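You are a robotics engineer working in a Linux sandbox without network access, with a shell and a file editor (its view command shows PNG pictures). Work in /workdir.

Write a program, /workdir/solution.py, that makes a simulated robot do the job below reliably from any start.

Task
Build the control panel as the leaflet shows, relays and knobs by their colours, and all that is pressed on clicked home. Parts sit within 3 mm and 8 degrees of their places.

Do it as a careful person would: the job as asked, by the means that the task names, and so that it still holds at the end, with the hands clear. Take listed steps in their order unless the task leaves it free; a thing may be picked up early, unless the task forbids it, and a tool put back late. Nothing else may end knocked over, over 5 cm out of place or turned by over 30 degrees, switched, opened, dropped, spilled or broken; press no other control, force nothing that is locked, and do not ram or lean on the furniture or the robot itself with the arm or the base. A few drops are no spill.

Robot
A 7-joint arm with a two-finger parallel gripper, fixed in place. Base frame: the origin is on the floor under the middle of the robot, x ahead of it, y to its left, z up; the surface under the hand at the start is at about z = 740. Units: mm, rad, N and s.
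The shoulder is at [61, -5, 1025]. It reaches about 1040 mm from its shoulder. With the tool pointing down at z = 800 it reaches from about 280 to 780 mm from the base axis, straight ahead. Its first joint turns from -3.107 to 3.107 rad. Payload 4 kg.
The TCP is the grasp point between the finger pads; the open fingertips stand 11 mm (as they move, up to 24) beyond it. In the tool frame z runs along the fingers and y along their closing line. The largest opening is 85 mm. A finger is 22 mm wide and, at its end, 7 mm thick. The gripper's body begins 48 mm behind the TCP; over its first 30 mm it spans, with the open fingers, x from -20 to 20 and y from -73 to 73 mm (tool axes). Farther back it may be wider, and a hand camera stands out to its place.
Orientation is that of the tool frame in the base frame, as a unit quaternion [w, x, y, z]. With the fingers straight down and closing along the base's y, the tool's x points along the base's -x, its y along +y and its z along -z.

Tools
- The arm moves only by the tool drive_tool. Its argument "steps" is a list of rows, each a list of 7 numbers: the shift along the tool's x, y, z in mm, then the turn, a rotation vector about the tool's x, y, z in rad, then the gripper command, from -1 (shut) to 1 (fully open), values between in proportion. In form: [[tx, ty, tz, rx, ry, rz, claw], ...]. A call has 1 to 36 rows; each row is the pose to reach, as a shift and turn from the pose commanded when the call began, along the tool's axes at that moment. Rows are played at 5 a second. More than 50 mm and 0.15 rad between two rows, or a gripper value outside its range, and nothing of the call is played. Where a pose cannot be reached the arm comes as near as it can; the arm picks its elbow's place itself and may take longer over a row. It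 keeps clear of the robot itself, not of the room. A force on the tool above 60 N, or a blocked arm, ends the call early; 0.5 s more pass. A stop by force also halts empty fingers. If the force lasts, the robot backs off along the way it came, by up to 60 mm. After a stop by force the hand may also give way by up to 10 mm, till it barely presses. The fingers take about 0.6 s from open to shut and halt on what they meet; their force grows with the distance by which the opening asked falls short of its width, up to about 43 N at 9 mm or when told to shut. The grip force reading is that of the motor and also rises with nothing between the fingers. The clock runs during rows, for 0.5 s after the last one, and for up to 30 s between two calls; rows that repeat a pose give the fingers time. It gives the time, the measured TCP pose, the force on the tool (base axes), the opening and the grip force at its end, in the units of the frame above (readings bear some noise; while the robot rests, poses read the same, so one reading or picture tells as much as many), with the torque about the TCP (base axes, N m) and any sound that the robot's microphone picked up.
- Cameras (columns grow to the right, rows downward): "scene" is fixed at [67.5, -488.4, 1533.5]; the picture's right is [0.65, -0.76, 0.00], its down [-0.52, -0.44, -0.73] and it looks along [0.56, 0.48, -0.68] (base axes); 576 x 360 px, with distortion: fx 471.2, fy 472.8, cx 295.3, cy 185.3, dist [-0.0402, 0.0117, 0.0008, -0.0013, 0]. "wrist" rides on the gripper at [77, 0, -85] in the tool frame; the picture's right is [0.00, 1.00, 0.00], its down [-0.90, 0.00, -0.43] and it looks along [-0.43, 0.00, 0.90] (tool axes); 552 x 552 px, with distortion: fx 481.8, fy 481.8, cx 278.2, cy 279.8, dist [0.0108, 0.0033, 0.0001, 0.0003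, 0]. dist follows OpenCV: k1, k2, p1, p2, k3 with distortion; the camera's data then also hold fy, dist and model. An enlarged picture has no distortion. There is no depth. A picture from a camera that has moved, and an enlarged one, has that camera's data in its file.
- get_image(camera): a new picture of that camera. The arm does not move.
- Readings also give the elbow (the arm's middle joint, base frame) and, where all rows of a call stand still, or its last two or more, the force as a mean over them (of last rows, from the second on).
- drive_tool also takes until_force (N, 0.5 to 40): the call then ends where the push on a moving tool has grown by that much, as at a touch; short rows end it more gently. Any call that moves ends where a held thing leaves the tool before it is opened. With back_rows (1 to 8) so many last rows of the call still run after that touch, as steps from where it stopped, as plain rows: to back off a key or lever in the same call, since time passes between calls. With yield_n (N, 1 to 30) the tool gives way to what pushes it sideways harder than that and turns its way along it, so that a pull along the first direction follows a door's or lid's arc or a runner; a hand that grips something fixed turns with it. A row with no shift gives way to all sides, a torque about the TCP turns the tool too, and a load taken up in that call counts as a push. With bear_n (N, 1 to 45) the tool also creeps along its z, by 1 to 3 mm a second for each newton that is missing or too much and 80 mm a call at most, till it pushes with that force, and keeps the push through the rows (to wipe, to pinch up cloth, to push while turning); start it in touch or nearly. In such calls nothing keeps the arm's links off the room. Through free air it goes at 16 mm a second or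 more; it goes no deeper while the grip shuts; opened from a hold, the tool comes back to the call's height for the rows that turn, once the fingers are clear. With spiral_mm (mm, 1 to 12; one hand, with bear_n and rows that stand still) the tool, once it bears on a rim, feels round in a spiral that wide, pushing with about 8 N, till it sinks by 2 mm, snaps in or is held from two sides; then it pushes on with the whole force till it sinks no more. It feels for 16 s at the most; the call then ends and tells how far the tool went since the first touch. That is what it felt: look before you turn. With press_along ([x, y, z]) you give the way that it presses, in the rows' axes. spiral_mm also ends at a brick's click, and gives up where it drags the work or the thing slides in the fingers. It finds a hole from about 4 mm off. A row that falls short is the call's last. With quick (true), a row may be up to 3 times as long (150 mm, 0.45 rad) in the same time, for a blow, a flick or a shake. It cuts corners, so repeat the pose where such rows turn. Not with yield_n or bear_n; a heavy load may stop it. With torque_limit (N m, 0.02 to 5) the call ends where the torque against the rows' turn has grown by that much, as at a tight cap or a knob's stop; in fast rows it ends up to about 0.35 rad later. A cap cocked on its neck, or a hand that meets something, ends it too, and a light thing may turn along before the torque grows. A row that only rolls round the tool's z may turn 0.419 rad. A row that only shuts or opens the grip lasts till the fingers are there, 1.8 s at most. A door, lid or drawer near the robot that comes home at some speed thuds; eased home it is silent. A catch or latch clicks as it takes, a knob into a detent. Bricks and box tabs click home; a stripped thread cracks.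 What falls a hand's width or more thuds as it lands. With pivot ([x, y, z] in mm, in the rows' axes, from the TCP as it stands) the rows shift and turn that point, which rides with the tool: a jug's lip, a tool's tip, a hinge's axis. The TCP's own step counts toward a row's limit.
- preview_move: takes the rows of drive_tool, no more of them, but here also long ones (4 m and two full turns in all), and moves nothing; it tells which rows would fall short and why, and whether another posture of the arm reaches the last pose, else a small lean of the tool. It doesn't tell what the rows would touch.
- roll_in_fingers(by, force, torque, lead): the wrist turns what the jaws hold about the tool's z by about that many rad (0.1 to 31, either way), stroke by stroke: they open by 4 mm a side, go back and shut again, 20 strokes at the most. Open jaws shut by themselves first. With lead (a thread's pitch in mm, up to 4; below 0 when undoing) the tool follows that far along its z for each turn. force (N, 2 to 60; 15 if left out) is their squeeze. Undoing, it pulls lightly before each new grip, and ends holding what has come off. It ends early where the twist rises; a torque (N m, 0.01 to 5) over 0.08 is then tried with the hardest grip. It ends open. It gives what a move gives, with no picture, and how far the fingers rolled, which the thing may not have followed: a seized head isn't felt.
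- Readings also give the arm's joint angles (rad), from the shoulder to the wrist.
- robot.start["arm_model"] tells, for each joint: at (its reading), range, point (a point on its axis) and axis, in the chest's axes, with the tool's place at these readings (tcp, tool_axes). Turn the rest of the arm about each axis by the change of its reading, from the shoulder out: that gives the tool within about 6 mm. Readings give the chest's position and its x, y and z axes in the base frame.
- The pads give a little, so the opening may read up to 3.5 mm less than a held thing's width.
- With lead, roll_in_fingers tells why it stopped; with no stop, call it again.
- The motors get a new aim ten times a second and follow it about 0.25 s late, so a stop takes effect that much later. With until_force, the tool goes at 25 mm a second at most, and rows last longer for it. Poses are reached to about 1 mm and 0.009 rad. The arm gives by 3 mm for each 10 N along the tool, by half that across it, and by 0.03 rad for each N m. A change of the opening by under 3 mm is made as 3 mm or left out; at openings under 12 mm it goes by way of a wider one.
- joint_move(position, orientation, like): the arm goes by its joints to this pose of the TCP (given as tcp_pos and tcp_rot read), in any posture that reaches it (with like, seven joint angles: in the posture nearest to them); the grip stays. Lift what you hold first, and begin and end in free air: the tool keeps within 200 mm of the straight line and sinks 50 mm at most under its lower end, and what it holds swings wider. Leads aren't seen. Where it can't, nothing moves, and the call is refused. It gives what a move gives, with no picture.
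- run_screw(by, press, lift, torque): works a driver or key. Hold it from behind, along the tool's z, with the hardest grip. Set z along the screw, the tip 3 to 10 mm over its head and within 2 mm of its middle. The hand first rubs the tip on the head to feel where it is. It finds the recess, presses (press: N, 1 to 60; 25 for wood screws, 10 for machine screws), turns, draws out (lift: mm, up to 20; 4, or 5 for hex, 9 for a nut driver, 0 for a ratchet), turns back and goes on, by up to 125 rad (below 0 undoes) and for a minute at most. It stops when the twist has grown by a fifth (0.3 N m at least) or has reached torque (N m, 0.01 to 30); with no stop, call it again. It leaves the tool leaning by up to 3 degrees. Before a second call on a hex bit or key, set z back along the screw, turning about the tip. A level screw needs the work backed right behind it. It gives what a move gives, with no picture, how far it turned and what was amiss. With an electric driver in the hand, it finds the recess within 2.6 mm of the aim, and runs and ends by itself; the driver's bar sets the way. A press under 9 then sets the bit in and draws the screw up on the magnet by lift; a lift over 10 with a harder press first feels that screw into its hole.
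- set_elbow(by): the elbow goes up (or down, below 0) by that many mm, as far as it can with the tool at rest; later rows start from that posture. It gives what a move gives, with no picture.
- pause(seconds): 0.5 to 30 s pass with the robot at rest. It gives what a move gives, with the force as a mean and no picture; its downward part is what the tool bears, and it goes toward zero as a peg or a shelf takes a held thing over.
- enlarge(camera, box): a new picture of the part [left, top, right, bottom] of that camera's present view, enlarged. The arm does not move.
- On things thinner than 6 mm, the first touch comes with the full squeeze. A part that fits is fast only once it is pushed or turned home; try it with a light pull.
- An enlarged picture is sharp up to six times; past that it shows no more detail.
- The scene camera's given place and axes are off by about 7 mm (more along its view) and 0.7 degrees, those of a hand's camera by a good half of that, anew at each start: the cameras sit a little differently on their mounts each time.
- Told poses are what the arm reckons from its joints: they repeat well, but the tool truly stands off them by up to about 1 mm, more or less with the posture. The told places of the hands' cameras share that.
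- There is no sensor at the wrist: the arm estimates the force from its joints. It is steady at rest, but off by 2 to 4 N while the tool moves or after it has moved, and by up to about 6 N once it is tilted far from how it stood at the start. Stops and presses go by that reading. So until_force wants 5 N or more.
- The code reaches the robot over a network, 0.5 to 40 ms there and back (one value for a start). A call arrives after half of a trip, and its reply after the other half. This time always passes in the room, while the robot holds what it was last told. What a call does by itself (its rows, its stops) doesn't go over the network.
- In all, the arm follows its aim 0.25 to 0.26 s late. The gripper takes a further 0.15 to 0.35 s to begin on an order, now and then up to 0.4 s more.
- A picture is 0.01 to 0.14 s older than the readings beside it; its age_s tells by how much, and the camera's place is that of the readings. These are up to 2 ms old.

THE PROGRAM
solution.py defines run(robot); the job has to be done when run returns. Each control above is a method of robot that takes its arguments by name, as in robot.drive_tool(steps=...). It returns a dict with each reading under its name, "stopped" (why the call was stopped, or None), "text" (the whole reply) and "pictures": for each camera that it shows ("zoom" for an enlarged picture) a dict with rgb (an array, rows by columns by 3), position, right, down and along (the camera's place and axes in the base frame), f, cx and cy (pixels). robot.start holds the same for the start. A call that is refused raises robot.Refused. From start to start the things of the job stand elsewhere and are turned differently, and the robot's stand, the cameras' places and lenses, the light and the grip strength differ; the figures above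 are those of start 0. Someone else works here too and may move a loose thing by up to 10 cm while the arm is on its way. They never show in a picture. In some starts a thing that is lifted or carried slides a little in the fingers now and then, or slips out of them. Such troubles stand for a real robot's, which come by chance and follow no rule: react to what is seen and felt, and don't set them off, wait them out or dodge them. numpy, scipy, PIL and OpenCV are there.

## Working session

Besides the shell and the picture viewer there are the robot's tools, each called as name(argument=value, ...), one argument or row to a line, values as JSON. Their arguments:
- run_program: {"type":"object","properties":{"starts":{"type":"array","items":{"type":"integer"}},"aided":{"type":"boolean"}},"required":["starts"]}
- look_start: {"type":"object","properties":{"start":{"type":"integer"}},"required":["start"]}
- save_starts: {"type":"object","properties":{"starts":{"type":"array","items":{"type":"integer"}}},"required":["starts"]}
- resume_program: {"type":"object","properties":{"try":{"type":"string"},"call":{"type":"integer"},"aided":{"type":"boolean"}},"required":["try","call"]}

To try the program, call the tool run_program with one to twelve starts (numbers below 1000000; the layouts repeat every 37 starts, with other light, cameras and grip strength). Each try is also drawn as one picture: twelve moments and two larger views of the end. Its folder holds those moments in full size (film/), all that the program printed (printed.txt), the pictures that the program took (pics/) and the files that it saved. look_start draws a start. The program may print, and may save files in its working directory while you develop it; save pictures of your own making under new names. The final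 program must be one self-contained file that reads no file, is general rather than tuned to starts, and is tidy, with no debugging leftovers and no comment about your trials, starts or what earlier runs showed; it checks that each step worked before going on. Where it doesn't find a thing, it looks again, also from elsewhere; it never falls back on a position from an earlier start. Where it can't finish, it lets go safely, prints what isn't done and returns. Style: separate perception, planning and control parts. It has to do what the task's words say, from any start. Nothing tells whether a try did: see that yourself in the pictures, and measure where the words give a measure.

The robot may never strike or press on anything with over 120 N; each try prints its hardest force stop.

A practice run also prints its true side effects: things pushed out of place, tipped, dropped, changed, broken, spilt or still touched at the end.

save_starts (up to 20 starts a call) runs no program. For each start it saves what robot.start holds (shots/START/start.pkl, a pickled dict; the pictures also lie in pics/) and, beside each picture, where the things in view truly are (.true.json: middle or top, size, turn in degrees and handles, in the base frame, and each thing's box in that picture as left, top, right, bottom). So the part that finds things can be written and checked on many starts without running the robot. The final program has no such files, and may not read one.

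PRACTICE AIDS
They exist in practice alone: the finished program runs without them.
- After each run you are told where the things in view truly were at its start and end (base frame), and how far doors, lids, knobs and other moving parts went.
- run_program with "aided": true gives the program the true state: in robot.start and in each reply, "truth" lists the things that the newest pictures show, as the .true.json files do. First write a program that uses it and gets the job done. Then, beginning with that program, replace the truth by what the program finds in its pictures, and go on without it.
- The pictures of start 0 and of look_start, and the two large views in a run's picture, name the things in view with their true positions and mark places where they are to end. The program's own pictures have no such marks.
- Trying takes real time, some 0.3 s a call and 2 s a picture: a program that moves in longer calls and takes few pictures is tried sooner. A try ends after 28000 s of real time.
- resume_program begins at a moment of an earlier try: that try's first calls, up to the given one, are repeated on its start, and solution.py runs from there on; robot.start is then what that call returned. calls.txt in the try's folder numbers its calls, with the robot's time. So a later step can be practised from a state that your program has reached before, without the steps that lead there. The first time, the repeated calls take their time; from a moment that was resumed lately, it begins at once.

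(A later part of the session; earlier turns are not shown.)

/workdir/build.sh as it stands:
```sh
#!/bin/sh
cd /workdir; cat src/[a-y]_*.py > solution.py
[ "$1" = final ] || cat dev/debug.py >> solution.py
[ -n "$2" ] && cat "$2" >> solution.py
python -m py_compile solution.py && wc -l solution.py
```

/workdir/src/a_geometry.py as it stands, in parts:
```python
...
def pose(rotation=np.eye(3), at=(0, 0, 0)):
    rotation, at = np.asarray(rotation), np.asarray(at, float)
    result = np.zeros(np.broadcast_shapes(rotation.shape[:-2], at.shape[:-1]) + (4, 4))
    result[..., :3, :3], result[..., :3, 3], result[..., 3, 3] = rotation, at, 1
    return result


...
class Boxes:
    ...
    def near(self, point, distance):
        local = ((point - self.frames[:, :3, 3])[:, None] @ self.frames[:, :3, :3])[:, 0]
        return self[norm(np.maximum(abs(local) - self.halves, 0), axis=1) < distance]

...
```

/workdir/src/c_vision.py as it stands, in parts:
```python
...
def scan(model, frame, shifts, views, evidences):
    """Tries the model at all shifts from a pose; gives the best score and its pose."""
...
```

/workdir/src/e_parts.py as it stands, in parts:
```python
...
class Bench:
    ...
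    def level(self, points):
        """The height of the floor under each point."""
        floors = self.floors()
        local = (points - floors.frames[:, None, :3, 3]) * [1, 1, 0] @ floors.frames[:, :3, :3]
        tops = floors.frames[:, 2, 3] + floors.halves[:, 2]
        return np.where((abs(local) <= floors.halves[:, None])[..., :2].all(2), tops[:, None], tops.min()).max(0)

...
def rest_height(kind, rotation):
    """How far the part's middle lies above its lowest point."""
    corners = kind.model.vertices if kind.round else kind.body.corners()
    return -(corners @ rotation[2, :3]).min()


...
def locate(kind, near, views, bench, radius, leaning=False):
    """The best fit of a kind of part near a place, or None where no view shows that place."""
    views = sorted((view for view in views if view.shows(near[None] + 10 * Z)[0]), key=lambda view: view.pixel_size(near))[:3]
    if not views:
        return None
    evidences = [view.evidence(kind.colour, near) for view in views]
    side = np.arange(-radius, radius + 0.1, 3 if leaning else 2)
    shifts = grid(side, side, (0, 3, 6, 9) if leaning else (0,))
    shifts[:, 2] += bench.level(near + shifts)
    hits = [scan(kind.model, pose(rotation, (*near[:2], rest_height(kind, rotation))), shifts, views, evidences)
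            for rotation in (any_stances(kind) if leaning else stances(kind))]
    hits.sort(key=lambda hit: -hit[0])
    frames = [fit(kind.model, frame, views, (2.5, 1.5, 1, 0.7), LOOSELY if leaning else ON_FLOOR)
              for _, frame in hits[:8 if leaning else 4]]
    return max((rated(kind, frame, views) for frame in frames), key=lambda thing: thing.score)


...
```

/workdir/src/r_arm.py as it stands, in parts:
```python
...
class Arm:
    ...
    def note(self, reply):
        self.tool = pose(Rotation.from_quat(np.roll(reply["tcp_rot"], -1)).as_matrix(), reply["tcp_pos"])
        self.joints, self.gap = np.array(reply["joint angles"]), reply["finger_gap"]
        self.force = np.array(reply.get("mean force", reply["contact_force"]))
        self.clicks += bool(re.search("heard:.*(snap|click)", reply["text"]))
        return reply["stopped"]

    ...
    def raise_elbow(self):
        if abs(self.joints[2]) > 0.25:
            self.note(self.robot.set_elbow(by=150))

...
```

```bash
cd /workdir && cat src/m_kinematics.py src/n_planner.py
```

```text
# ======================================================================================
# Planning: the arm and the hand
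# ======================================================================================

CAMERA = pose(np.array([[0, 1, 0], [-0.9026, 0, -0.4305], [-0.4305, 0, 0.9026]]).T, (77.3, -0.3, -85.7))
DOWN = np.diag([1.0, -1.0, -1.0])  # fingers down, with the camera on the far side
SIGHT = 0.33  # the camera's clearest line of sight leans this far from the fingers' direction
WIDEST = 85.2


def finger_reach(gap):
    """How far the fingertips stand beyond the TCP."""
    return np.sqrt(55 ** 2 - ((gap - 14) / 2) ** 2) - 31


def hand(gap, closing_to=None):
    """The hand in the tool frame, as it sweeps from one opening to a smaller one. The pads come first."""
    out, tip = gap / 2, finger_reach(gap)
    inner, far = (out, tip) if closing_to is None else (closing_to / 2, max(tip, finger_reach(closing_to)))
    finger = [(11, inner, out + 7.5, tip - 38, far), (8, out + 7, out + 13, tip - 40, tip - 6),
              (20, inner, out + 31, tip - 55, tip - 38), (20, 0, min(out + 50, 73), -90, tip - 55)]
    return Boxes.spanning(*[(-x, x, side * y0, side * y1, z0, z1) for x, y0, y1, z0, z1 in finger for side in (1, -1)],
                          (-42, 42, -45, 45, -350, -85), (-60, -41, -19, 19, -120, -84),
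                          (42, 99, -12, 12, -120, -86), (40, 85, -46, 46, -170, -140))


class Kinematics:
    """The arm as a shoulder, an elbow that points up, and a wrist."""

    LOW = np.array([-2.6, -0.4, -1.0, 0.2, -2.0, 0.3, -2.85])
    HIGH = np.array([2.6, 1.75, 1.0, 2.43, 2.0, 1.97, 2.85])

    def __init__(self, start):
        model, chest = start["arm_model"], pose(np.array(start["chest axes"]).T, start["chest position"])
        self.readings = np.array(model["at"])
        self.points, self.axes = apply(chest, model["point"]), unit(np.array(model["axis"]) @ chest[:3, :3].T)
        self.tool = chest @ pose(np.array(model["tool_axes"]).T, model["tcp"])
        links = [link[0] for link in self.links(np.zeros((1, 7)))]
        joints = [apply(link, point) for link, point in zip(links, self.points)]
        self.shoulder, self.offset = np.array([*joints[0][:2], joints[1][2]]), joints[5][1] - joints[0][1]
        self.lengths = np.diff([joints[1][2], joints[3][2], joints[5][2], (links[-1] @ self.tool)[2, 3]])

    def links(self, joints):
        turns = [turn(np.outer(change, axis)) for change, axis in zip((joints - self.readings).T, self.axes)]
        return list(itertools.accumulate((pose(r, point - r @ point) for r, point in zip(turns, self.points)), np.matmul))

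    def forward(self, joints):
        return self.links(joints)[-1] @ self.tool

    def inverse(self, tools):
        """The joint angles for tool poses, and their margin to the working range (below 0: out of reach)."""
        upper, fore, last = self.lengths
        x, y, z = (tools[:, :3, 3] - last * tools[:, :3, 2] - self.shoulder).T
        out = np.sqrt((x * x + y * y - self.offset ** 2).clip(1))
        bend = ((out ** 2 + z * z - upper ** 2 - fore ** 2) / (2 * upper * fore)).clip(-1, 1)
        q1, q4 = np.arctan2(y, x) - np.arctan2(self.offset, out), np.arccos(bend)
        q2 = np.arctan2(out, z) - np.arctan2(fore * np.sin(q4), upper + fore * bend)
        wrist = turn(np.outer(-q2 - q4, Y)) @ turn(np.outer(-q1, Z)) @ tools[:, :3, :3]
        joints = np.stack([q1, q2, 0 * q1, q4, -np.arctan2(wrist[:, 1, 2], wrist[:, 0, 2]),
                           np.arccos(wrist[:, 2, 2].clip(-1, 1)), np.arctan2(wrist[:, 2, 1], wrist[:, 2, 0])], 1)
        return joints, np.minimum(joints - self.LOW, self.HIGH - joints).min(1)

    def within_reach(self, tools):
        """The poses, shifted level so that the wrist is neither too near the shoulder nor too far from it."""
        upper, fore, last = self.lengths
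        wrists = tools[:, :3, 3] - last * tools[:, :3, 2] - self.shoulder
        limits = [np.sqrt((upper ** 2 + fore ** 2 + 2 * upper * fore * np.cos(bend) - wrists[:, 2] ** 2).clip(0))
                  for bend in (self.HIGH[3], self.LOW[3])]
        out = norm(wrists[:, :2], axis=1)
        return shifted(tools, wrists * [1, 1, 0] * (out.clip(*limits) / out - 1)[:, None])


# ======================================================================================
# Planning: views, grips and routes
# ======================================================================================

STAND_OFF = 35.0        # the hand comes in and draws back this far along its fingers
STEEPEST = 1.12         # the hand's largest lean from upright
ROOM = np.array([1, 1, 1, 1, 2, 2, 3, 3, 6, 6, 6, 6])  # what each box of the hand needs round it


@dataclass
class Move:
    """Take a thing, and either fit it or set it down."""
    thing: Thing
    grip: np.ndarray    # the tool in the part's frame
    width: float
    opening: float
    goal: np.ndarray    # the part's pose at the end
    fits: bool
    cost: float


def backed(tools, by=STAND_OFF):
    return tools @ pose(at=-by * Z)


def grip_faces(thing):
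    """For each closing line in the part's frame: the width, points on the gripped face, and whether it is flat."""
    kind, up = thing.kind, thing.frame[2, :3]
    if kind.round:
        line = np.outer(np.arange(*np.add(kind.hold or (-kind.half[2], kind.half[2]), (0.5, 0))), Z)
        yield from ((closing, 2 * kind.half[0], line, False) for closing in heading(angles(24) + np.arctan2(up[1], up[0])))
    for axis in [2] if kind.round else [0] if kind is FACEPLATE else range(3):
        face = grid(*[[0] if k == axis else np.linspace(1.5 - half, half - 1.5, int(half)) for k, half in enumerate(kind.half)])
        face = face[norm(face, axis=1) < kind.half[0] - 2] if kind.round else face
        yield from ((sign * np.eye(3)[axis], 2 * kind.half[axis], face, True) for sign in (1, -1))


def grips(thing):
    """Ways to take a thing from above: tool poses in its frame, widths, and costs for a poor hold."""
    up, found = thing.frame[2, :3], []
    depth, side, _ = grid([2, 3, 4, 5, 6, 7, 8, 9, 10, 11, 12, 14, 16, 18, 21, 25], [0, -2, 2, -4, 4, -7, 7, -10, 10, -13, 13]).T
    for closing, width, face, flat in grip_faces(thing):
        if abs(closing @ up) > 0.6:
            continue
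        for along in turn(np.outer(np.arange(-8, 9) * np.pi / 24, closing)) @ unit((closing @ up) * closing - up):
            across = np.cross(closing, along)
            x, z = face @ across, face @ along
            middle, tip = x.mean() + side, z.min() + depth
            off = abs(x - middle[:, None])
            inside = np.minimum(tip[:, None] - z - 0.2, 10.8 - off).clip(0, 1.5) / 1.5
            length = 1.2 * np.sqrt(inside.sum(1)) if flat else inside.sum(1)
            good = (length > 2.5) & (-along @ up > np.cos(STEEPEST))
            share = inside[good] / inside[good].sum(1, keepdims=True)
            cost = (10 / length[good] + 0.7 * ((share * off[good]).sum(1) / 11) ** 2 + 0.02 * norm(share @ face, axis=1)
                    + 0.03 * abs(side[good]) + 12 * (closing @ up) ** 2 + (flat and thing.kind.round))
            at = np.outer(middle[good], across) + np.outer(tip[good] - finger_reach(width), along)
            found.append((pose(np.array([across, closing, along]).T, at), np.full(good.sum(), width), cost))
    return [np.concatenate(column) for column in zip(*found)]


def tightness(room):
    return np.where(room > 0, 1.5 * np.exp(-room.clip(0)), np.inf)


def floor_room(shape, up, heights):
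    """The room that the hand has over a floor; `up` is in the tool's axes, `heights` are the TCP's."""
    lowest = up @ shape.frames[:, :3, 3].T - abs(up) @ shape.halves.T
    return (heights[:, None] + lowest - ROOM).min(1)


class Planner:
    def __init__(self, kinematics, bench):
        self.kinematics, self.bench = kinematics, bench

    def strain(self, tools):
        """The cost of the arm's posture at each pose; infinite out of reach."""
        joints, margin = self.kinematics.inverse(tools)
        cost = np.exp(-margin.clip(0) / 0.12) + 0.05 * abs(joints[:, 6]) + 0.1 * abs(joints[:, 4])
        return np.where(margin > 0, cost, np.inf)

    def visit(self, tools, opening, width, obstacles):
        """The cost of working the fingers at each pose; infinite where the hand cannot come, or go up."""
        cost = np.max([self.strain(poses) for poses in (tools, backed(tools), shifted(tools, 30 * Z))], 0)
        room = np.where(np.isfinite(cost), 9.0, -1.0)
        for shape, back in ((hand(opening, width), 0), (hand(opening), STAND_OFF / 2), (hand(opening), STAND_OFF)):
            free = room > 0
            room[free] = np.minimum(room[free], (shape.clearance(backed(tools[free], back), obstacles, 10) - ROOM).min(1))
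        return cost + tightness(room)

    def free_spots(self, thing, count=5):
        """Clear places on the mat where the arm can work from all sides."""
        spots = apply(self.bench.board @ MAT.frames[0], grid(*[np.arange(40 - h, h - 39, 15) for h in MAT.halves[0, :2]], [5]))
        others = self.bench.obstacles(but=[thing])
        others = others[others.corners()[..., 2].max(1) > spots[0, 2] + 3]
        room = posts([(0, 0)], 1, 1, 20).clearance(pose(at=spots), others, 90)[:, 0]
        inside = (MAT.halves[0, :2] - abs(apply(inv(self.bench.board @ MAT.frames[0]), spots)[:, :2])).min(1)
        radius = norm((spots - self.kinematics.shoulder)[:, :2], axis=1)
        cost = (6 * np.exp((thing.kind.half.max() - room) / 25) + 4 * np.exp(-inside / 35) + ((radius - 480) / 130) ** 2
                + norm(spots - thing.at, axis=1) / 500 + norm(spots - self.bench.board[:3, 3], axis=1) / 1000)
        chosen = []
        for k in np.argsort(cost):
            if len(chosen) < count and all(norm(spots[k] - spots[other]) > 50 for other in chosen):
                chosen.append(k)
        return spots[chosen], cost[chosen] - cost.min()

    def best_move(self, thing, options, ups, seat=None, ignore=()):
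        """The best of the grips, where each leaves the part with the direction in `ups` upward."""
        (poses, widths, hold), kind = options, thing.kind
        tools, others = thing.frame @ poses, self.bench.obstacles(but=[thing, *ignore])
        tool_ups = (ups[:, None] @ poses[:, :3, :3])[:, 0]
        leans = np.arccos((-np.array([tools[:, 2, 2], tool_ups[:, 2]])).clip(-1, 1))
        cost = np.where(leans[1] < STEEPEST, hold + (1.5 if seat is None else 6) * (leans ** 2).sum(0), np.inf)
        base = np.where(abs(ups[:, 2]) < 0.5, kind.half[0], kind.half[2]) if kind.round else abs(ups) @ kind.half
        drop = kind.drop * (ups @ thing.frame[2, :3] < 0.7)
        heights = (ups * poses[:, :3, 3]).sum(1) + base + (drop if seat is None else -kind.sunk - 0.5)
        floor = thing.at[2] - kind.half[2] if kind is FACEPLATE else self.bench.level(thing.at[None])[0]
        moves = []
        for width, slack in itertools.product(np.unique(widths), (12, 5)):
            shape, mine = hand(width + slack, width), np.flatnonzero((widths == width) & np.isfinite(cost))
            rough = (cost[mine] + tightness(floor_room(shape, tools[mine, 2, :3], tools[mine, 2, 3] - floor))
                     + tightness(floor_room(shape, tool_ups[mine], heights[mine])))
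            mine, rough = mine[np.isfinite(rough)], rough[np.isfinite(rough)]
            if not len(mine) or rough.min() + 6 / slack > min((move.cost for move in moves), default=np.inf):
                continue
            rough += self.strain(tools[mine])
            order = mine[np.argsort(rough)[:np.isfinite(rough).sum()]]
            for batch in np.split(order, [300, 1000, 3000, 7000, 15000])[:-1]:
                taking = cost[batch] + self.visit(tools[batch], width + slack, width, others) if len(batch) else np.zeros(0)
                ranked = np.argsort(taking)[:np.isfinite(taking).sum()]
                found = []
                for k in np.concatenate([ranked[:8], ranked[8::len(ranked) // 8 + 1]]):
                    goals, extra = self.goals(kind, ups[batch[k]], drop[batch[k]], seat)
                    total = extra + self.visit(goals @ poses[batch[k]], width + 8, width, others) + taking[k] + 6 / slack
                    if np.isfinite(total.min()):
                        found.append(Move(thing, poses[batch[k]], width, width + slack, goals[total.argmin()],
                                          seat is not None, total.min()))
                moves += found
                if found:
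                    break
        return min(moves, key=lambda move: move.cost, default=None)

    def goals(self, kind, up, drop, seat):
        """The poses in which a part may end, and their costs: in its seat, or else on a free spot with `up` upward."""
        if seat is not None:
            count = 24 if kind.round else 1 if kind is FACEPLATE else 2
            return seat @ pose(turn(np.outer(angles(count), Z))), np.zeros(count)
        (spots, costs), stance = self.spots, swing(up, Z)
        goals = pose(turn(np.outer(angles(16), Z)) @ stance, spots[:, None] + (rest_height(kind, stance) + drop) * Z)
        outward = (goals[..., :3, 2] * unit((spots - self.kinematics.shoulder) * [1, 1, 0])[:, None]).sum(2)
        return goals.reshape(-1, 4, 4), (costs[:, None] + 4 * (outward + 0.4 * (abs(up[2]) < 0.5)).clip(0)).ravel()

    def next_move(self, thing, seat, ignore=()):
        """Fits the part if it stands ready; else brings it a step nearer to that. Without a seat, moves it away."""
        if thing.kind.reversible and thing.frame[2, 2] < 0:
            thing.frame = thing.frame @ FLIP
        options, self.spots = grips(thing), self.free_spots(thing)
        back = -options[0][:, :3, 2]
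        upright = np.where(thing.kind.reversible & (back[:, 2:] < 0), -Z, Z)
        if seat is not None:
            straight = back[:, 2] > (0.7 if thing.kind is FACEPLATE else 0.985)
            move = self.best_move(thing, [column[straight] for column in options], upright[straight], seat, ignore)
            if move and (move.cost < 7 or thing.kind is FACEPLATE or thing.handled > 2):
                return move
        across = np.cross(options[0][:, :3, 1], Z)
        lying = unit(back * [1, 1, 0] + 1e-6 * across)
        if not thing.kind.round:
            lying = np.sign(lying) * np.eye(3)[abs(lying).argmax(1)]
        for ups in [upright] if thing.kind is FACEPLATE else [upright, lying, -upright]:
            move = self.best_move(thing, options, ups, None, ignore)
            if move:
                return move
        return None

    def viewpoint(self, target, side, distance, joints, shape, ignore=()):
        """A tool pose from which the hand's camera sees the target, from as near that side as it can."""
        sides = np.vstack([side, Z] + [np.sin(tilt) * heading(angles(16)) + np.cos(tilt) * Z for tilt in (0.2, 0.4, 0.6, 0.8, 1.0)])
        rolls = turn(np.outer(angles(16), Z)) @ turn(-SIGHT * Y) @ DOWN
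        rotations = np.concatenate([swing(Z, each) @ rolls for each in sides])
        sides = sides.repeat(len(rolls), 0)
        tools = pose(rotations, target + distance * sides - rotations @ CAMERA[:3, 3])
        way = abs(self.kinematics.inverse(tools)[0] - joints).sum(1)
        cost = 4 * norm(sides - side, axis=1) + 0.7 * self.strain(tools) + 0.2 * way
        obstacles = self.bench.obstacles(but=ignore)
        cost += 3 * obstacles.hide(target + distance * sides, target + 3 * Z)
        for batch in np.array_split(np.argsort(cost)[:np.isfinite(cost).sum()], 20):
            clear = shape.clearance(tools[batch], obstacles, 30).min(1) >= 30
            if clear.any():
                return tools[batch[clear][0]]
        raise Trouble("there is no place to look from")

    def route(self, joints, start, end, shape, obstacles, margin=14.0):
        """Waypoints from one pose to another: up as far as needed, across, and down."""
        goal = self.kinematics.inverse(end[None])[0][0]
        count = int(max(norm(end[:3, 3] - start[:3, 3]) / 10, abs(goal - joints).sum() / 0.1)) + 2
        shares = np.linspace(0, 1, count)[:, None]
        swung = self.kinematics.forward(joints + shares * (goal - joints))
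        swung[[0, -1]] = start, end
        straight = start[:3, 3] + shares * (end[:3, 3] - start[:3, 3])
        at_ends = shape.clearance(swung[[0, -1]], obstacles, margin)
        lowest = straight[:, 2].min()
        for rise, bow in sorted(itertools.product(range(0, 330, 12), (0, 0.5, 1)), key=lambda way: way[0] + 100 * way[1]):
            across = pose(swung[:, :3, :3], straight + bow * (swung[:, :3, 3] - straight) * [1, 1, 0])
            across[:, 2, 3] = np.maximum(straight[:, 2], lowest + rise)
            across = self.kinematics.within_reach(across)
            postures, room = self.kinematics.inverse(across)
            if room.min() < min(room[0], 0) - 0.08 or abs(np.diff(postures, axis=0)).max() > 0.5:
                continue
            if shape.clearance(across, obstacles, margin).min() < margin:
                continue
            legs = between(start, across[0], 6), between(end, across[-1], 6)
            if all((shape.clearance(leg, obstacles, 2) > np.minimum(gaps, 1) - 1).all() for leg, gaps in zip(legs, at_ends)):
                return [across[:1], across[1:], end[None]]
        raise Trouble("there is no free way")
```

```bash
cd /workdir && cat src/r_arm.py src/s_scout.py src/t_builder.py
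```

```text
# ======================================================================================
# Control: the arm and its camera
# ======================================================================================

class Arm:
    """The robot's controls, in terms of poses in the base frame."""

    def __init__(self, robot):
        self.robot, self.opening, self.clicks = robot, WIDEST, 0
        self.lens, self.mount = robot.start["pictures"]["wrist"], np.eye(4)
        self.note(robot.start)

    def note(self, reply):
        self.tool = pose(Rotation.from_quat(np.roll(reply["tcp_rot"], -1)).as_matrix(), reply["tcp_pos"])
        self.joints, self.gap = np.array(reply["joint angles"]), reply["finger_gap"]
        self.force = np.array(reply.get("mean force", reply["contact_force"]))
        self.clicks += bool(re.search("heard:.*(snap|click)", reply["text"]))
        return reply["stopped"]

    def drive(self, poses, origin=None, **options):
        """Plays the poses as rows; gives the reason why they were stopped, or None."""
        steps = inv(self.tool if origin is None else origin) @ np.array(poses)
        claw = np.full((len(steps), 1), np.clip(2 * self.opening / WIDEST - 1, -1, 1))
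        return self.note(self.robot.drive_tool(steps=np.hstack([steps[:, :3, 3], turn_of(steps), claw]).tolist(), **options))

    def follow(self, legs, stride=45.0):
        """Goes through free air along lists of waypoints, and comes to rest."""
        rows = [self.tool]
        for leg in legs:
            fine = np.concatenate([rows[-1:]] + [between(a, b, 2, 0.006) for a, b in zip([rows[-1], *leg], leg)])
            taken = np.cumsum(np.maximum(norm(np.diff(fine[:, :3, 3], axis=0), axis=1) / stride,
                                         norm(turn_of(fine[1:] @ inv(fine[:-1])), axis=1) / 0.135))
            rows += list(fine[1 + np.searchsorted(taken, np.linspace(0, taken[-1], int(taken[-1]) + 2)[1:] - 1e-9)])
        rows += rows[-1:] * 2
        for first in range(1, len(rows), 36):
            stopped = self.drive(rows[first:first + 36], rows[first - 1])
            if stopped:
                raise Trouble(stopped)

    def settle(self, target):
        for _ in range(2):
            if norm(target[:3, 3] - self.tool[:3, 3]) > 0.3 or norm(turn_of(target @ inv(self.tool))) > 0.005:
                self.drive(between(self.tool, target, 10))

    def feel_to(self, target, force=8.0, stride=4.0):
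        """Goes slowly toward a pose until it touches something; gives how far short of it the tool stays."""
        stopped = self.drive(between(self.tool, target, stride)[:36], until_force=force)
        if stopped and "as was asked" not in stopped:
            raise Trouble(stopped)
        return norm(target[:3, 3] - self.tool[:3, 3]) if stopped else 0.0

    def bear(self, force, rows=5):
        """Pushes straight down with that force."""
        self.drive([self.tool] * rows, bear_n=force, press_along=(-self.tool[2, :3]).tolist())

    def set_opening(self, opening):
        self.opening = opening
        self.drive([self.tool] * 3)

    def raise_elbow(self):
        if abs(self.joints[2]) > 0.25:
            self.note(self.robot.set_elbow(by=150))

    def picture(self, target=None, half=55.0):
        """A picture of the hand's camera: whole, or enlarged to so many mm round a target."""
        if target is None:
            return self.robot.get_image(camera="wrist")["pictures"]["wrist"]
        local = apply(inv(self.tool @ CAMERA @ self.mount), target)
        scale, size = self.lens["f"] / local[2], np.array(self.lens["rgb"].shape[1::-1])
        reach = int(np.clip(half * scale, 46, size.min() // 2))
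        middle = (local[:2] * scale + (self.lens["cx"], self.lens["cy"])).astype(int).clip(reach, size - reach)
        return self.robot.enlarge(camera="wrist", box=[*(middle - reach).tolist(), *(middle + reach).tolist()])["pictures"]["zoom"]


# ======================================================================================
# Control: moving about and looking
# ======================================================================================

def leaning_to(azimuth, tilt):
    return np.sin(tilt) * heading(np.float64(azimuth)) + np.cos(tilt) * Z


class Scout:
    """Takes the hand round the bench and keeps what is known of the bench up to date."""

    def __init__(self, robot):
        self.arm, self.scene = Arm(robot), View(robot.start["pictures"]["scene"])
        self.bench = Bench(np.eye(4))
        self.planner = Planner(Kinematics(robot.start), self.bench)
        self.white = np.full(3, 130.0)
        self.held = self.hold = None    # the thing in the fingers, and its pose in the tool frame

    def shape(self):
        if self.held:
            return hand(self.arm.gap) + self.held.kind.body.moved(self.hold)
        return hand(max(self.arm.gap, self.arm.opening), min(self.arm.gap, self.arm.opening))

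    def travel(self, end):
        arm = self.arm
        for _ in range(3):
            legs = self.planner.route(arm.joints, arm.tool, end, self.shape(), self.bench.obstacles(but=[self.held]))
            arm.follow(legs, 28 if self.held else 45)
            arm.raise_elbow()
            if norm(end[:3, 3] - arm.tool[:3, 3]) < 8 and norm(turn_of(end @ inv(arm.tool))) < 0.05:
                return
        raise Trouble("the arm does not get to its place")

    def view(self, target=None, half=55.0, but=()):
        """A view from where the hand is; the fingers and the fitted parts are known to hide what is behind them."""
        screens = sum((thing.body for thing in self.bench.fitted if thing not in but and thing.kind is not FACEPLATE),
                      hand(self.arm.gap)[:8].moved(self.arm.tool))
        view = BenchView(self.arm.picture(target, half), self.arm.mount, screens.grown(0.5), self.bench, self.white)
        self.white = view.white * 130 / view.white[1]
        return view

    def face(self, target, side=Z, distance=240.0, roll=None, ignore=()):
        joints = self.arm.joints if roll is None else np.append(self.arm.joints[:6], roll)
        self.travel(self.planner.viewpoint(target, side, distance, joints, self.shape(), ignore))

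    def suppose_board(self, frame):
        self.bench.board, self.bench.leaflet = frame, SHEET_BODY.moved(frame @ SHEET_STANCE).grown(40)

    def board_from(self, side, distance, roll, radius):
        """Looks at where the board is thought to be; gives the view, the board's pose in it and its edge support."""
        self.face(apply(self.bench.board, 30 * Z), side, distance, roll)
        view = View(self.arm.picture(), screens=self.shape()[:8].moved(self.arm.tool).grown(4))
        guess = self.bench.board if radius < 25 else green_oblong(view, MAT_HEIGHT + 18)
        if guess is None:
            return view, self.bench.board, 0.0
        return view, *find_marks(BOARD, yawed(guess, (0,) if radius < 25 else (0, -0.06, 0.06)), view, radius, 15)

    def find_board(self):
        """Finds the board, and from several views of it how the camera sits on the hand."""
        places = [green_oblong(self.scene, MAT_HEIGHT + 18)]
        places += [pose(at=(x, y, MAT_HEIGHT)) for x in (500, 620) for y in (0, 200, -200)]
        for place in places:
            if place is None or not 300 < place[0, 3] < 800 or abs(place[1, 3]) > 400:
                continue
            self.suppose_board(place)
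            _, frame, support = self.board_from(Z, 330, 0, 30)
            if support < 0.68:
                continue
            self.suppose_board(pose(turn(turn_of(frame)[2] * Z), (*frame[:2, 3], MAT_HEIGHT)))
            looks = [self.board_from(leaning_to(azimuth, tilt), 260, roll, 18) for azimuth, tilt, roll in (
                (0, 0, -2.6), (1.6, 0.5, -1.6), (3.1, 0.5, -0.8), (0, 0.33, 0), (-1.6, 0.5, 0.5), (3.1, 0.4, 1.6), (0, 0, 2.6))]
            looks = [(view, frame) for view, frame, support in looks if support > 0.7]
            if len(looks) >= 4:
                mount, board, misfit = solve_mount(*zip(*looks))
                if misfit < 3:
                    self.arm.mount = mount
                    return self.suppose_board(board)
        raise Trouble("the board is not to be found")

    def read_leaflet(self):
        """Finds the leaflet; gives the relays and the knobs in the order in which it draws them."""
        guess = self.bench.board @ SHEET_STANCE
        for azimuth, tilt, distance in ((3.1, 0.75, 430), (2.6, 0.7, 400), (3.7, 0.7, 400), (3.1, 0.5, 460)):
            self.face(apply(guess, 45 * Z), leaning_to(azimuth, tilt), distance - 45)
            sheet, support = find_marks(SHEET, yawed(guess, np.arange(-0.4, 0.41, 0.04)), self.view(), 110, 0)
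            if support > 0.55:
                self.bench.leaflet = SHEET_BODY.moved(sheet)
                spot = grid(*[np.linspace(-2.5, 2.5, 6)] * 2)
                orders = [read_colours(self.view(apply(sheet, drawn).mean(0)), apply(sheet, np.array(drawn)[:, None] + spot), kinds)
                          for drawn, kinds in ((DRAWN_RELAYS, RELAYS), (DRAWN_KNOBS, KNOBS))]
                if all(orders):
                    return orders
        raise Trouble("the leaflet cannot be read")

    def survey(self, kinds, side=Z, everywhere=False):
        """Looks over the whole bench and notes the loose parts of these kinds afresh."""
        bench, shots = self.bench, []
        places = [(-110, y, 40) for y in (-330, -110, 110, 330)] + [(80, y, 40) for y in (330, 110, -110, -330)]
        for place in apply(bench.board, places):
            self.face(place, side, 340)
            shots.append((self.arm.picture(), self.arm.mount, self.shape()[:8].moved(self.arm.tool)))
        ground = bench.ground(apply(bench.board, 20 * X), (265, 500))
        if FACEPLATE in kinds:
            plate = find_faceplate([BenchView(*shot, bench, self.white) for shot in shots], bench, ground)
            bench.loose = [plate] if plate and plate.score > 0.5 else []
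        else:
            bench.loose = []
        views = [BenchView(*shot, bench, self.white) for shot in shots]
        bench.loose += find_parts([kind for kind in SMALL_KINDS if kind in kinds], views, bench, ground, everywhere)

    def inspect(self, thing):
        """Looks closely at a thing from two sides and measures it; says whether it is there."""
        kind, bench = thing.kind, self.bench
        axis = thing.frame[:3, 2] if abs(thing.frame[2, 2]) < 0.7 else np.cross(Z, thing.at)
        azimuth = np.arctan2(axis[1], axis[0]) + np.pi * (axis @ (self.arm.tool[:3, 3] - thing.at) < 0)
        views, found = [], None
        for turned, tilt in ((0, 0.45), (np.pi, 0.45), (np.pi / 2, 0.5), (-np.pi / 2, 0.5)):
            self.face(thing.at, leaning_to(azimuth + turned, tilt), 300 if kind is FACEPLATE else 240, ignore=[thing])
            views.append(self.view(None if kind is FACEPLATE else thing.at, 60))
            if len(views) < 2:
                continue
            if kind is FACEPLATE:
                found = find_faceplate(views, bench, bench.ground(thing.at, (200, 200)))
            else:
                nearby = find_parts([kind], views, bench, bench.ground(thing.at, (54, 54)), everywhere=True)
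                place = min(nearby, key=lambda other: norm(other.at - thing.at) - 60 * other.score, default=thing).at
                found = measure(kind, place, views, bench)
            if not found or found.score < 0.45:
                return False
            told_apart = kind.round or not kind.badge or any(badge_vote(kind, found.frame @ flip, view)
                                                             for view in views for flip in (np.eye(4), FLIP))
            if found.score > 0.78 and told_apart:
                break
        if found.score < 0.62:
            return False
        thing.frame, thing.score = found.frame, found.score
        bench.loose = [other for other in bench.loose if other is thing or not other.overlaps(thing)]
        return True

    def find(self, kind, wanted):
        """A loose part of that kind, freshly measured. `wanted` are the kinds that are still loose."""
        for side in (Z, leaning_to(np.pi, 0.4), leaning_to(np.pi / 2, 0.4), None):
            known = [thing for thing in self.bench.loose if thing.kind is kind]
            for thing in sorted(known, key=lambda thing: -thing.handled - thing.score):
                if self.inspect(thing):
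                    return thing
                self.bench.loose.remove(thing)
            if side is not None:
                self.survey(wanted, side, everywhere=side[2] < 1)
        raise Missing(f"no {kind.name} is to be found")


# ======================================================================================
# Control: taking and fitting the parts
# ======================================================================================

SEATED = 3.0  # a part that stops within this height of its seat has gone in


class Builder(Scout):
    def take(self, move):
        """Grips a thing after a last look at it, and lifts it."""
        arm, thing = self.arm, move.thing
        arm.opening = move.opening
        self.travel(backed(thing.frame @ move.grip))
        seen = follow_up(thing, self.view(thing.at, 200 if thing.kind is FACEPLATE else 40))
        if seen.score < 0.45 or norm(seen.at - thing.at) > 2.5:
            raise Trouble(f"the {thing.kind.name} has moved")
        thing.frame = seen.frame
        tool = thing.frame @ move.grip
        arm.settle(backed(tool))
        if arm.feel_to(backed(tool, 4)) or arm.feel_to(tool, stride=2) > 2:
            raise Trouble(f"the fingers meet something at the {thing.kind.name}")
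        arm.set_opening(0)
        thing.handled += 1
        if abs(arm.gap - move.width + 0.5) > 2.5:
            raise Trouble(f"the fingers have missed the {thing.kind.name}")
        self.held, self.hold = thing, inv(move.grip)
        self.hold[[0, 2], 3] = (inv(arm.tool) @ thing.frame)[[0, 2], 3]
        if thing.kind is FACEPLATE and not len(self.bench.plate_rest.frames):
            self.bench.plate_rest = posts([(0, 0)], 62, 110, -11, -21).moved(thing.frame)
        self.first_look = self.look_in_hand()
        arm.follow([[shifted(arm.tool, 15 * Z)]], 8)

    def look_in_hand(self):
        """The held part as the camera shows it, in the tool frame."""
        self.held.frame = self.arm.tool @ self.hold
        view = self.view(self.held.at, 200 if self.held.kind is FACEPLATE else 35)
        seen = in_fingers(self.held, self.arm.tool, view)
        return Thing(seen.kind, inv(self.arm.tool) @ seen.frame, seen.score)

    def let_go(self):
        arm = self.arm
        self.held.frame, self.held = arm.tool @ self.hold, None
        arm.set_opening(arm.gap + 8)
        arm.follow([[backed(arm.tool)]], 15)

    def set_down(self, goal):
        tool = goal @ inv(self.hold)
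        self.travel(shifted(tool, 16 * Z))
        self.look_in_hand()
        self.arm.settle(shifted(tool, 16 * Z))
        if not self.arm.feel_to(shifted(tool, 3 * Z), 6):
            self.arm.feel_to(shifted(tool, -5 * Z), 6, 1)
        self.arm.drive([shifted(self.arm.tool, 0.4 * Z)])
        self.let_go()

    def sight_seat(self, seat):
        """Where a seat is as the camera shows it from the hand's present posture."""
        plates = [thing for thing in self.bench.fitted if thing.kind is FACEPLATE]
        marks, frame = (FACEPLATE.model, plates[0].frame) if plates else (BOARD, self.bench.board)
        view = self.view()
        view.screens += self.held.body.grown(1.5)
        seen = fit(marks, frame, [view], (2, 1.5, 1, 0.7), LEVEL + np.diag([3, 3, 0, 0, 0, 1e4]))
        shift = seen[:3, 3] - frame[:3, 3]
        return shifted(seat, shift) if edge_support(marks, seen, [view]) > 0.5 and norm(shift) < 3 else seat

    def insert(self, goal):
        """Lowers the held part into its seat."""
        arm, kind = self.arm, self.held.kind
        self.travel(shifted(goal, (kind.entry + 15) * Z) @ inv(self.hold))
        arm.settle(shifted(goal, (kind.entry + 15) * Z) @ inv(self.hold))
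        self.look_in_hand()
        tool = self.sight_seat(goal) @ inv(self.hold)
        for offset in [np.zeros(3), *1.3 * heading(np.array([0, 2, 1, 3]) * np.pi / 2) @ tool[:3, :3].T * [1, 1, 0]]:
            above = shifted(tool, offset + (kind.entry + 4) * Z)
            arm.follow([[shifted(arm.tool, (above[2, 3] - arm.tool[2, 3]) * Z)]], 10)
            arm.settle(above)
            arm.feel_to(shifted(tool, offset - 5 * Z), 8, 2.5)
            if arm.tool[2, 3] - tool[2, 3] < SEATED:
                return
        raise Trouble(f"the {kind.name} does not go into its seat")

    def press(self, forces, clicks):
        """Pushes down harder and harder until there is one more click, then eases off."""
        arm, height = self.arm, self.arm.tool[2, 3]
        for force in forces:
            if arm.clicks > clicks or arm.tool[2, 3] < height - 5:
                break
            arm.bear(force)
        arm.bear(2, rows=7)

    def press_with_fingertips(self, thing, clicks):
        arm = self.arm
        top = thing.at + thing.kind.half[2] * Z
        tool = backed(pose(arm.tool[:3, :3], top), finger_reach(0))
        arm.follow([[shifted(tool, 10 * Z)]], 15)
        arm.set_opening(0)
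        arm.feel_to(shifted(tool, -5 * Z), 8, 2.5)
        self.press((25, 36, 45, 45), clicks)
        arm.follow([[shifted(arm.tool, 25 * Z)]], 15)

    def fit_part(self, goal):
        arm, thing, clicks = self.arm, self.held, self.arm.clicks
        self.insert(goal)
        if thing.kind.clicks:
            self.press((14, 20), clicks)
        self.let_go()
        if thing.kind.clicks and arm.clicks == clicks:
            self.press_with_fingertips(thing, clicks)
        thing.frame = goal
        seen = follow_up(thing, self.view(thing.at, 200 if thing.kind is FACEPLATE else 40))
        if arm.clicks == clicks and (thing.kind.clicks or seen.score < 0.45 or norm(seen.at - thing.at) > 2.5):
            raise Trouble(f"the {thing.kind.name} is not home")
        self.bench.loose.remove(thing)
        self.bench.fitted.append(thing)

    def plan(self, thing, seat):
        """The next move for a thing, or else for a neighbour that is in the fingers' way."""
        move = self.planner.next_move(thing, seat)
        if move:
            return move
        others = [other for other in self.bench.loose if other is not thing and other.kind is not FACEPLATE]
        for other in sorted(others, key=lambda other: norm(other.at - thing.at))[:3]:
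            if norm(other.at - thing.at) < 70:
                if not self.inspect(other):
                    self.bench.loose.remove(other)
                    return self.plan(thing, seat)
                move = self.planner.next_move(other, None)
                if move:
                    return move
        raise Trouble(f"the {thing.kind.name} cannot be gripped")

    def recover(self):
        """After trouble: sets down what is still held, and gets the hand clear."""
        arm = self.arm
        if self.held and arm.gap > 4:
            arm.follow([[shifted(arm.tool, 20 * Z)]], 10)
            self.held.frame = arm.tool @ self.hold
            spot = self.planner.free_spots(self.held)[0][0]
            self.set_down(pose(self.held.frame[:3, :3], spot + rest_height(self.held.kind, self.held.frame) * Z))
        elif self.held:
            self.held.frame = arm.tool @ self.hold
            self.held.frame[2, 3] = self.bench.level(self.held.at[None])[0] + rest_height(self.held.kind, self.held.frame)
            self.held = None
        if arm.opening == 0:
            arm.set_opening(arm.gap + 8)
        if self.shape().clearance(arm.tool[None], self.bench.obstacles()).min() < 10:
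            arm.follow([[backed(arm.tool)]], 15)

    def install(self, kind, seat, wanted):
        """Brings one part of that kind into its seat, by way of the mat where it has to be turned."""
        for _ in range(12):
            try:
                move = self.plan(self.find(kind, wanted), self.bench.board @ seat)
                self.take(move)
                if move.fits:
                    return self.fit_part(move.goal)
                self.set_down(move.goal)
            except Trouble as trouble:
                print(f"{kind.name}: {trouble}; trying again")
                self.recover()
        raise Trouble(f"the {kind.name} could not be fitted")


def run(robot):
    builder = Builder(robot)
    builder.find_board()
    todo = steps(*builder.read_leaflet())
    builder.survey([kind for kind, _ in todo])
    while todo:
        builder.install(*todo[0], [kind for kind, _ in todo])
        todo.pop(0)
    builder.face(apply(builder.bench.board, 80 * Z), Z, 300)
    print("The control panel is built.")
```

```bash
cd /workdir && cat dev/debug.py dev/lib.py dev/mont.py; ls runs; ls runs/011_start5 | head -20
```

```text
# ---------------- development layer ----------------
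import pickle, copy, time, traceback, functools
np.set_printoptions(precision=1, suppress=True, linewidth=200)
_LOG = open('log.txt', 'w', buffering=1); _S = dict(n=0, clock=0, k=0, truth=None); _DUMP = open('dump.pkl', 'wb')
def _log(*a): print(f"[{_S['n']} {_S['clock']:.0f}s]", *a, file=_LOG)
def _fmt(x):
    if isinstance(x, Thing): return f"<{x.kind.name} {x.at} z{np.array2string(x.frame[:3,2],precision=2)} {x.score:.2f}>"
    if isinstance(x, Kind): return x.name
    if isinstance(x, Move):
        ln = lambda T: np.degrees(np.arccos(-T[2, 2].clip(-1, 1)))
        return f"<move {ln(x.thing.frame@x.grip):.0f}/{ln(x.goal@x.grip):.0f} w{x.width:.0f}+{x.opening-x.width:.0f} c{x.cost:.1f} hold{inv(x.grip)[:3,3]} to{x.goal[:3,3]} up{x.goal[2,2]:.0f} fits={x.fits}>"
    if isinstance(x, np.ndarray): return f"{x[:3,3]}r{turn_of(x)*57.3}" if x.shape == (4, 4) else str(x) if x.size < 8 else 'arr'
    if isinstance(x, (list, tuple)): return '(' + ' '.join(_fmt(y) for y in x) + ')'
    if isinstance(x, (float, np.floating)): return f"{x:.2f}"
    return str(x) if x is None or isinstance(x, (int, str, bool)) else '.'
class _Pk(pickle.Pickler):
    def persistent_id(s, o):
        if isinstance(o, Kind): return ('kind', o.name)
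        if isinstance(o, (Marks, Solid)): return ('model', 'BOARD' if o is BOARD else 'SHEET' if o is SHEET else [k.name for k in SMALL_KINDS + [FACEPLATE] if k.model is o][0])
        if isinstance(o, View): return ('view', type(o).__name__, o._args, o.screens)
        if isinstance(o, (Thing, Bench, Boxes, Move, Planner, Kinematics)): return ('obj', type(o).__name__, id(o), o.__dict__)
def _keep_args(cls):
    init = cls.__init__
    def f(s, pic, *a, **k):
        init(s, pic, *a, **k)
        a = list(a)
        if cls is BenchView:
            b = a[2] = copy.copy(a[2]); b.loose = [copy.copy(t) for t in b.loose]; b.fitted = [copy.copy(t) for t in b.fitted]
        s._args = ({q: v for q, v in pic.items() if q != 'rgb'}, a, k)
    cls.__init__ = f
_keep_args(View); _keep_args(BenchView)
def _trace(owner, name, dump=False, show=None):
    fn = globals()[name] if owner is None else getattr(owner, name)
    def f(*a, **k):
        tag = ''
        if dump: _S['k'] += 1; tag = f"#{_S['k']}"; import io; bio = io.BytesIO(); _Pk(bio).dump((a, k)); pickle.dump((_S['k'], name, bio.getvalue()), _DUMP); _DUMP.flush()
        pre = _fmt([a[i] for i in show or () if i < len(a)]); t = time.process_time()
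        try: r = fn(*a, **k)
        except Exception as e: _log(name + tag, pre, 'RAISES', repr(e)); raise
        _log(name + tag, pre, '->', _fmt(r), f"{time.process_time()-t:.1f}s"); return r
    if owner is None: globals()[name] = f
    else: setattr(owner, name, f)
for _n in ('find_marks', 'solve_mount', 'read_colours', 'find_parts', 'find_faceplate'): _trace(None, _n, True)
_trace(None, 'measure', True, (0, 1)); _trace(None, 'follow_up', True, (0,)); _trace(None, 'in_fingers', True, (0,))
_trace(Planner, 'next_move', True); _trace(Scout, 'inspect', False, (1,))
for _n, _sh in (('look_in_hand', ()), ('sight_seat', (1,)), ('insert', (1,)), ('set_down', (1,)), ('take', ()), ('fit_part', ()), ('recover', ()), ('install', (1,)), ('press_with_fingertips', ())): _trace(Builder, _n, False, _sh)
_route = Planner.route
def _r(*a, **k):
    try: return _route(*a, **k)
    except Trouble:
        import io; _S['k'] += 1; bio = io.BytesIO(); _Pk(bio).dump((a, k)); pickle.dump((_S['k'], 'route', bio.getvalue()), _DUMP); _DUMP.flush(); _log(f"route#{_S['k']} FAILS"); raise
Planner.route = _r
class _Robot:
    def __init__(s, r):
        s.r, s.start, s.Refused = r, r.start, r.Refused; s.calls = open('moves.txt', 'w', buffering=1)
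        for c, p in r.start['pictures'].items(): p['file'] = f'000_{c}'
    def __getattr__(s, name):
        def f(**k):
            _S['n'] += 1; r = getattr(s.r, name)(**k); _S['clock'] = r.get('clock', _S['clock'])
            for c, p in (r.get('pictures') or {}).items(): p['file'] = f"{_S['n']:03d}_{c}"
            if 'tcp_pos' in r:
                extra = ' | '.join(l for l in r['text'].split('\n') if not l.startswith(('chest', 'elbow', 'joint', 'tcp_', 'clock', 'contact_f', 'mean f', 'torque', 'finger_g', 'grip_f')))
                print(_S['n'], f"{r['clock']:.0f}s", name[:5], len(k.get('steps', ())), {q: v for q, v in k.items() if q not in ('steps', 'press_along')} or '', r['tcp_pos'], 'F', r['contact_force'], 'gap', r['finger_gap'], 'q', np.array2string(np.array(r['joint angles']), precision=2), extra[:230], file=s.calls)
            if r.get('truth'): pickle.dump((_S['n'], 'truth', r['truth']), _DUMP)
            return r
        return f
_run = run
def run(robot):
    t = time.process_time()
    try: _run(_Robot(robot))
    except Exception: print(traceback.format_exc()[-700:])
    print('cpu', round(time.process_time() - t)); _DUMP.close()
import glob,pickle,sys,time
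exec(compile(''.join(open(f).read() for f in sorted(glob.glob('/workdir/src/[a-y]_*.py'))),'src','exec'))
from mont import mont
from PIL import Image
np.set_printoptions(precision=2,suppress=True,linewidth=190)
def L(f): return pickle.load(open(f,'rb'))
def draw(view,model,frame,half=None,size=300,im=None):
    c=view.project(frame[:3,3]); h=(half or 30)/view.pixel_size(frame[:3,3]); k=size/(2*h)
    M=np.array([[k,0,size/2-k*c[0]],[0,k,size/2-k*c[1]]]); im=cv2.warpAffine(view.rgb if im is None else im,M,(size,size),flags=cv2.INTER_CUBIC)
    P,_,o=view.edges_of(model,frame)
    for p,oo in zip(view.project(P)@M[:,:2].T+M[:,2],o): cv2.circle(im,tuple(int(round(x*16)) for x in p),10,(0,255,0) if oo else (255,0,255),-1,cv2.LINE_AA,4)
    return im
def cases(pat='runs/00[89]_start*'):
    for d in sorted(glob.glob(pat)):
        M=twist(np.load(d+'/cal.npy')[:6])
        for i in range(22):
            fs=sorted(glob.glob(f'{d}/part{i}_*.pkl'))
            if fs: yield d[5:],L(fs[0])['thing'],(lambda fs=fs,M=M:[View(L(f),M) for f in fs])
def tcp(p): return pose(Rotation.from_quat(np.roll(p['tcp_rot'],-1)).as_matrix(),p['tcp_pos'])
KINDS={k.name:k for k in SMALL_KINDS}; KINDS['lamp']=KINDS['pilot lamp lens']=LAMP
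def bcases(pat='runs/00[89]_start*'):
    for d in sorted(glob.glob(pat)):
        c=np.load(d+'/cal.npy'); M=twist(c[:6]); B=twist(c[6:12]*[1,1,1,0,0,1]); s=d.split('start')[1]
        b=Bench(B); b.leaflet=SHEET_BODY.moved(B@shifted(SHEET_STANCE,(242-12*(s=='5'),-20*(s=='5'),0))); b.loose=[Thing(FACEPLATE,B@pose(at=(60,272,21)))]
        for i in range(22):
            P=[L(f) for f in sorted(glob.glob(f'{d}/part{i}_*.pkl'))]
            if P and P[0]['thing']['name'] in KINDS: yield s,P[0]['thing'],b,(lambda P=P,M=M,b=b:[BenchView(p,M,hand(p['gap'])[:8].moved(tcp(p)),b,np.full(3,130.)) for p in P])
import io
KINDS['faceplate']=FACEPLATE
def dumps(run):
    f=open(f'/workdir/runs/{run}/dump.pkl','rb')
    while True:
        try: yield pickle.load(f)
        except EOFError: return
def undump(run,b):
    memo={}
    class U(pickle.Unpickler):
        def persistent_load(s,p):
            if p[0]=='kind': return KINDS[p[1]]
            if p[0]=='model': return globals()[p[1]] if p[1].isupper() else KINDS[p[1]].model
            if p[0]=='view':
                pic,a,k=p[2]; v=globals()[p[1]](dict(pic,rgb=np.array(Image.open(picfile(run,pic['file'])).convert('RGB'))),*a,**k); v.screens=p[3]; v.file=pic['file']; return v
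            if p[2] not in memo: o=memo[p[2]]=object.__new__(globals()[p[1]]); o.__dict__.update(p[3])
            return memo[p[2]]
    return U(io.BytesIO(b)).load()
def case(run,k):
    for n,name,b in dumps(run):
        if n==k and name!='truth': return undump(run,b)
def fmt(x): return x and f"<{x.kind.name} {x.at.round(1)} z{x.frame[:3,2]} {x.score:.2f}>"

def picfile(run,name):
    n=int(str(name).split('_')[0]); d=f'/workdir/runs/{run}'
    if n==0: return f'{d}/pics/{name}.png'
    calls=[int(l.split()[0]) for l in open(d+'/calls.txt') if 'enlarge' in l or 'get_image' in l]
    fs=sorted((f for f in glob.glob(d+'/pics/*.png') if '/000_' not in f),key=lambda f:int(f.split('/')[-1].split('_')[0]))
    return fs[calls.index(n)]
import sys,numpy as np,cv2
from PIL import Image
def mont(ims,out,cols=3,size=None,labels=None):
    L=[]
    for i,f in enumerate(ims):
        im=np.array(Image.open(f).convert('RGB')) if isinstance(f,str) else np.ascontiguousarray(f)
        s=size or 552
        k=s/max(im.shape[:2]); im=cv2.resize(im,None,fx=k,fy=k,interpolation=cv2.INTER_AREA if k<1 else cv2.INTER_CUBIC)[:s,:s].copy()
        lab=labels[i] if labels else (f.split('/')[-1][:-4] if isinstance(f,str) else '')
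        cv2.putText(im,lab,(3,14),0,0.45,(255,255,0),1,cv2.LINE_AA)
        L.append(im)
    h=max(i.shape[0] for i in L); w=max(i.shape[1] for i in L)
    L=[np.pad(i,((0,h-i.shape[0]),(0,w-i.shape[1]),(0,0))) for i in L]
    while len(L)%cols: L.append(L[0]*0)
    Image.fromarray(np.vstack([np.hstack(L[i:i+cols]) for i in range(0,len(L),cols)])).save(out)
if __name__=='__main__':
    mont(sys.argv[4:],sys.argv[1],int(sys.argv[2]),int(sys.argv[3]))
002_start0
003_start0
004_start8
005_start0
006_start0
007_start0
008_start0
008_start11
008_start3
008_start5
008_start6
009_start6
010_start5
011_start1
011_start5
calls.txt
dump.pkl
film
film.png
log.txt
moves.txt
pics
printed.txt
solution.py
```

View /workdir/start0/pics/000_scene.png

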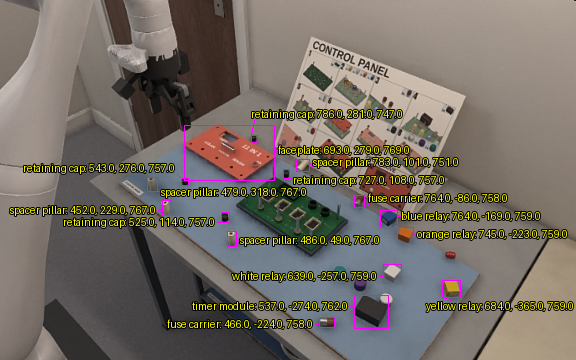

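```bash
cd /workdir && python - <<'E'
import re
def sub(f,a,b):
    s=open(f).read(); assert s.count(a)==1,(f,a,s.count(a)); open(f,'w').write(s.replace(a,b))
sub('src/e_parts.py',"""    shifts[:, 2] += bench.level(near + shifts)
    hits = [scan(kind.model, pose(rotation, (*near[:2], rest_height(kind, rotation))), shifts, views, evidences)
""","""    floor = bench.level(near[None])[0]
    shifts[:, 2] += bench.level(near + shifts) - floor
    hits = [scan(kind.model, pose(rotation, (*near[:2], floor + rest_height(kind, rotation))), shifts, views, evidences)
""")
sub('src/r_arm.py',"""    def raise_elbow(self):
        if abs(self.joints[2]) > 0.25:
            self.note(self.robot.set_elbow(by=150))

""","")
sub('src/s_scout.py',"""            arm.raise_elbow()
""","")
open('dev/ed.py','w').write('''def sub(f,a,b):
    f='/workdir/'+f; s=open(f).read(); assert s.count(a)==1,(f,a,s.count(a)); open(f,'w').write(s.replace(a,b))
''')
E
./build.sh
```

```text
1598 solution.py
```

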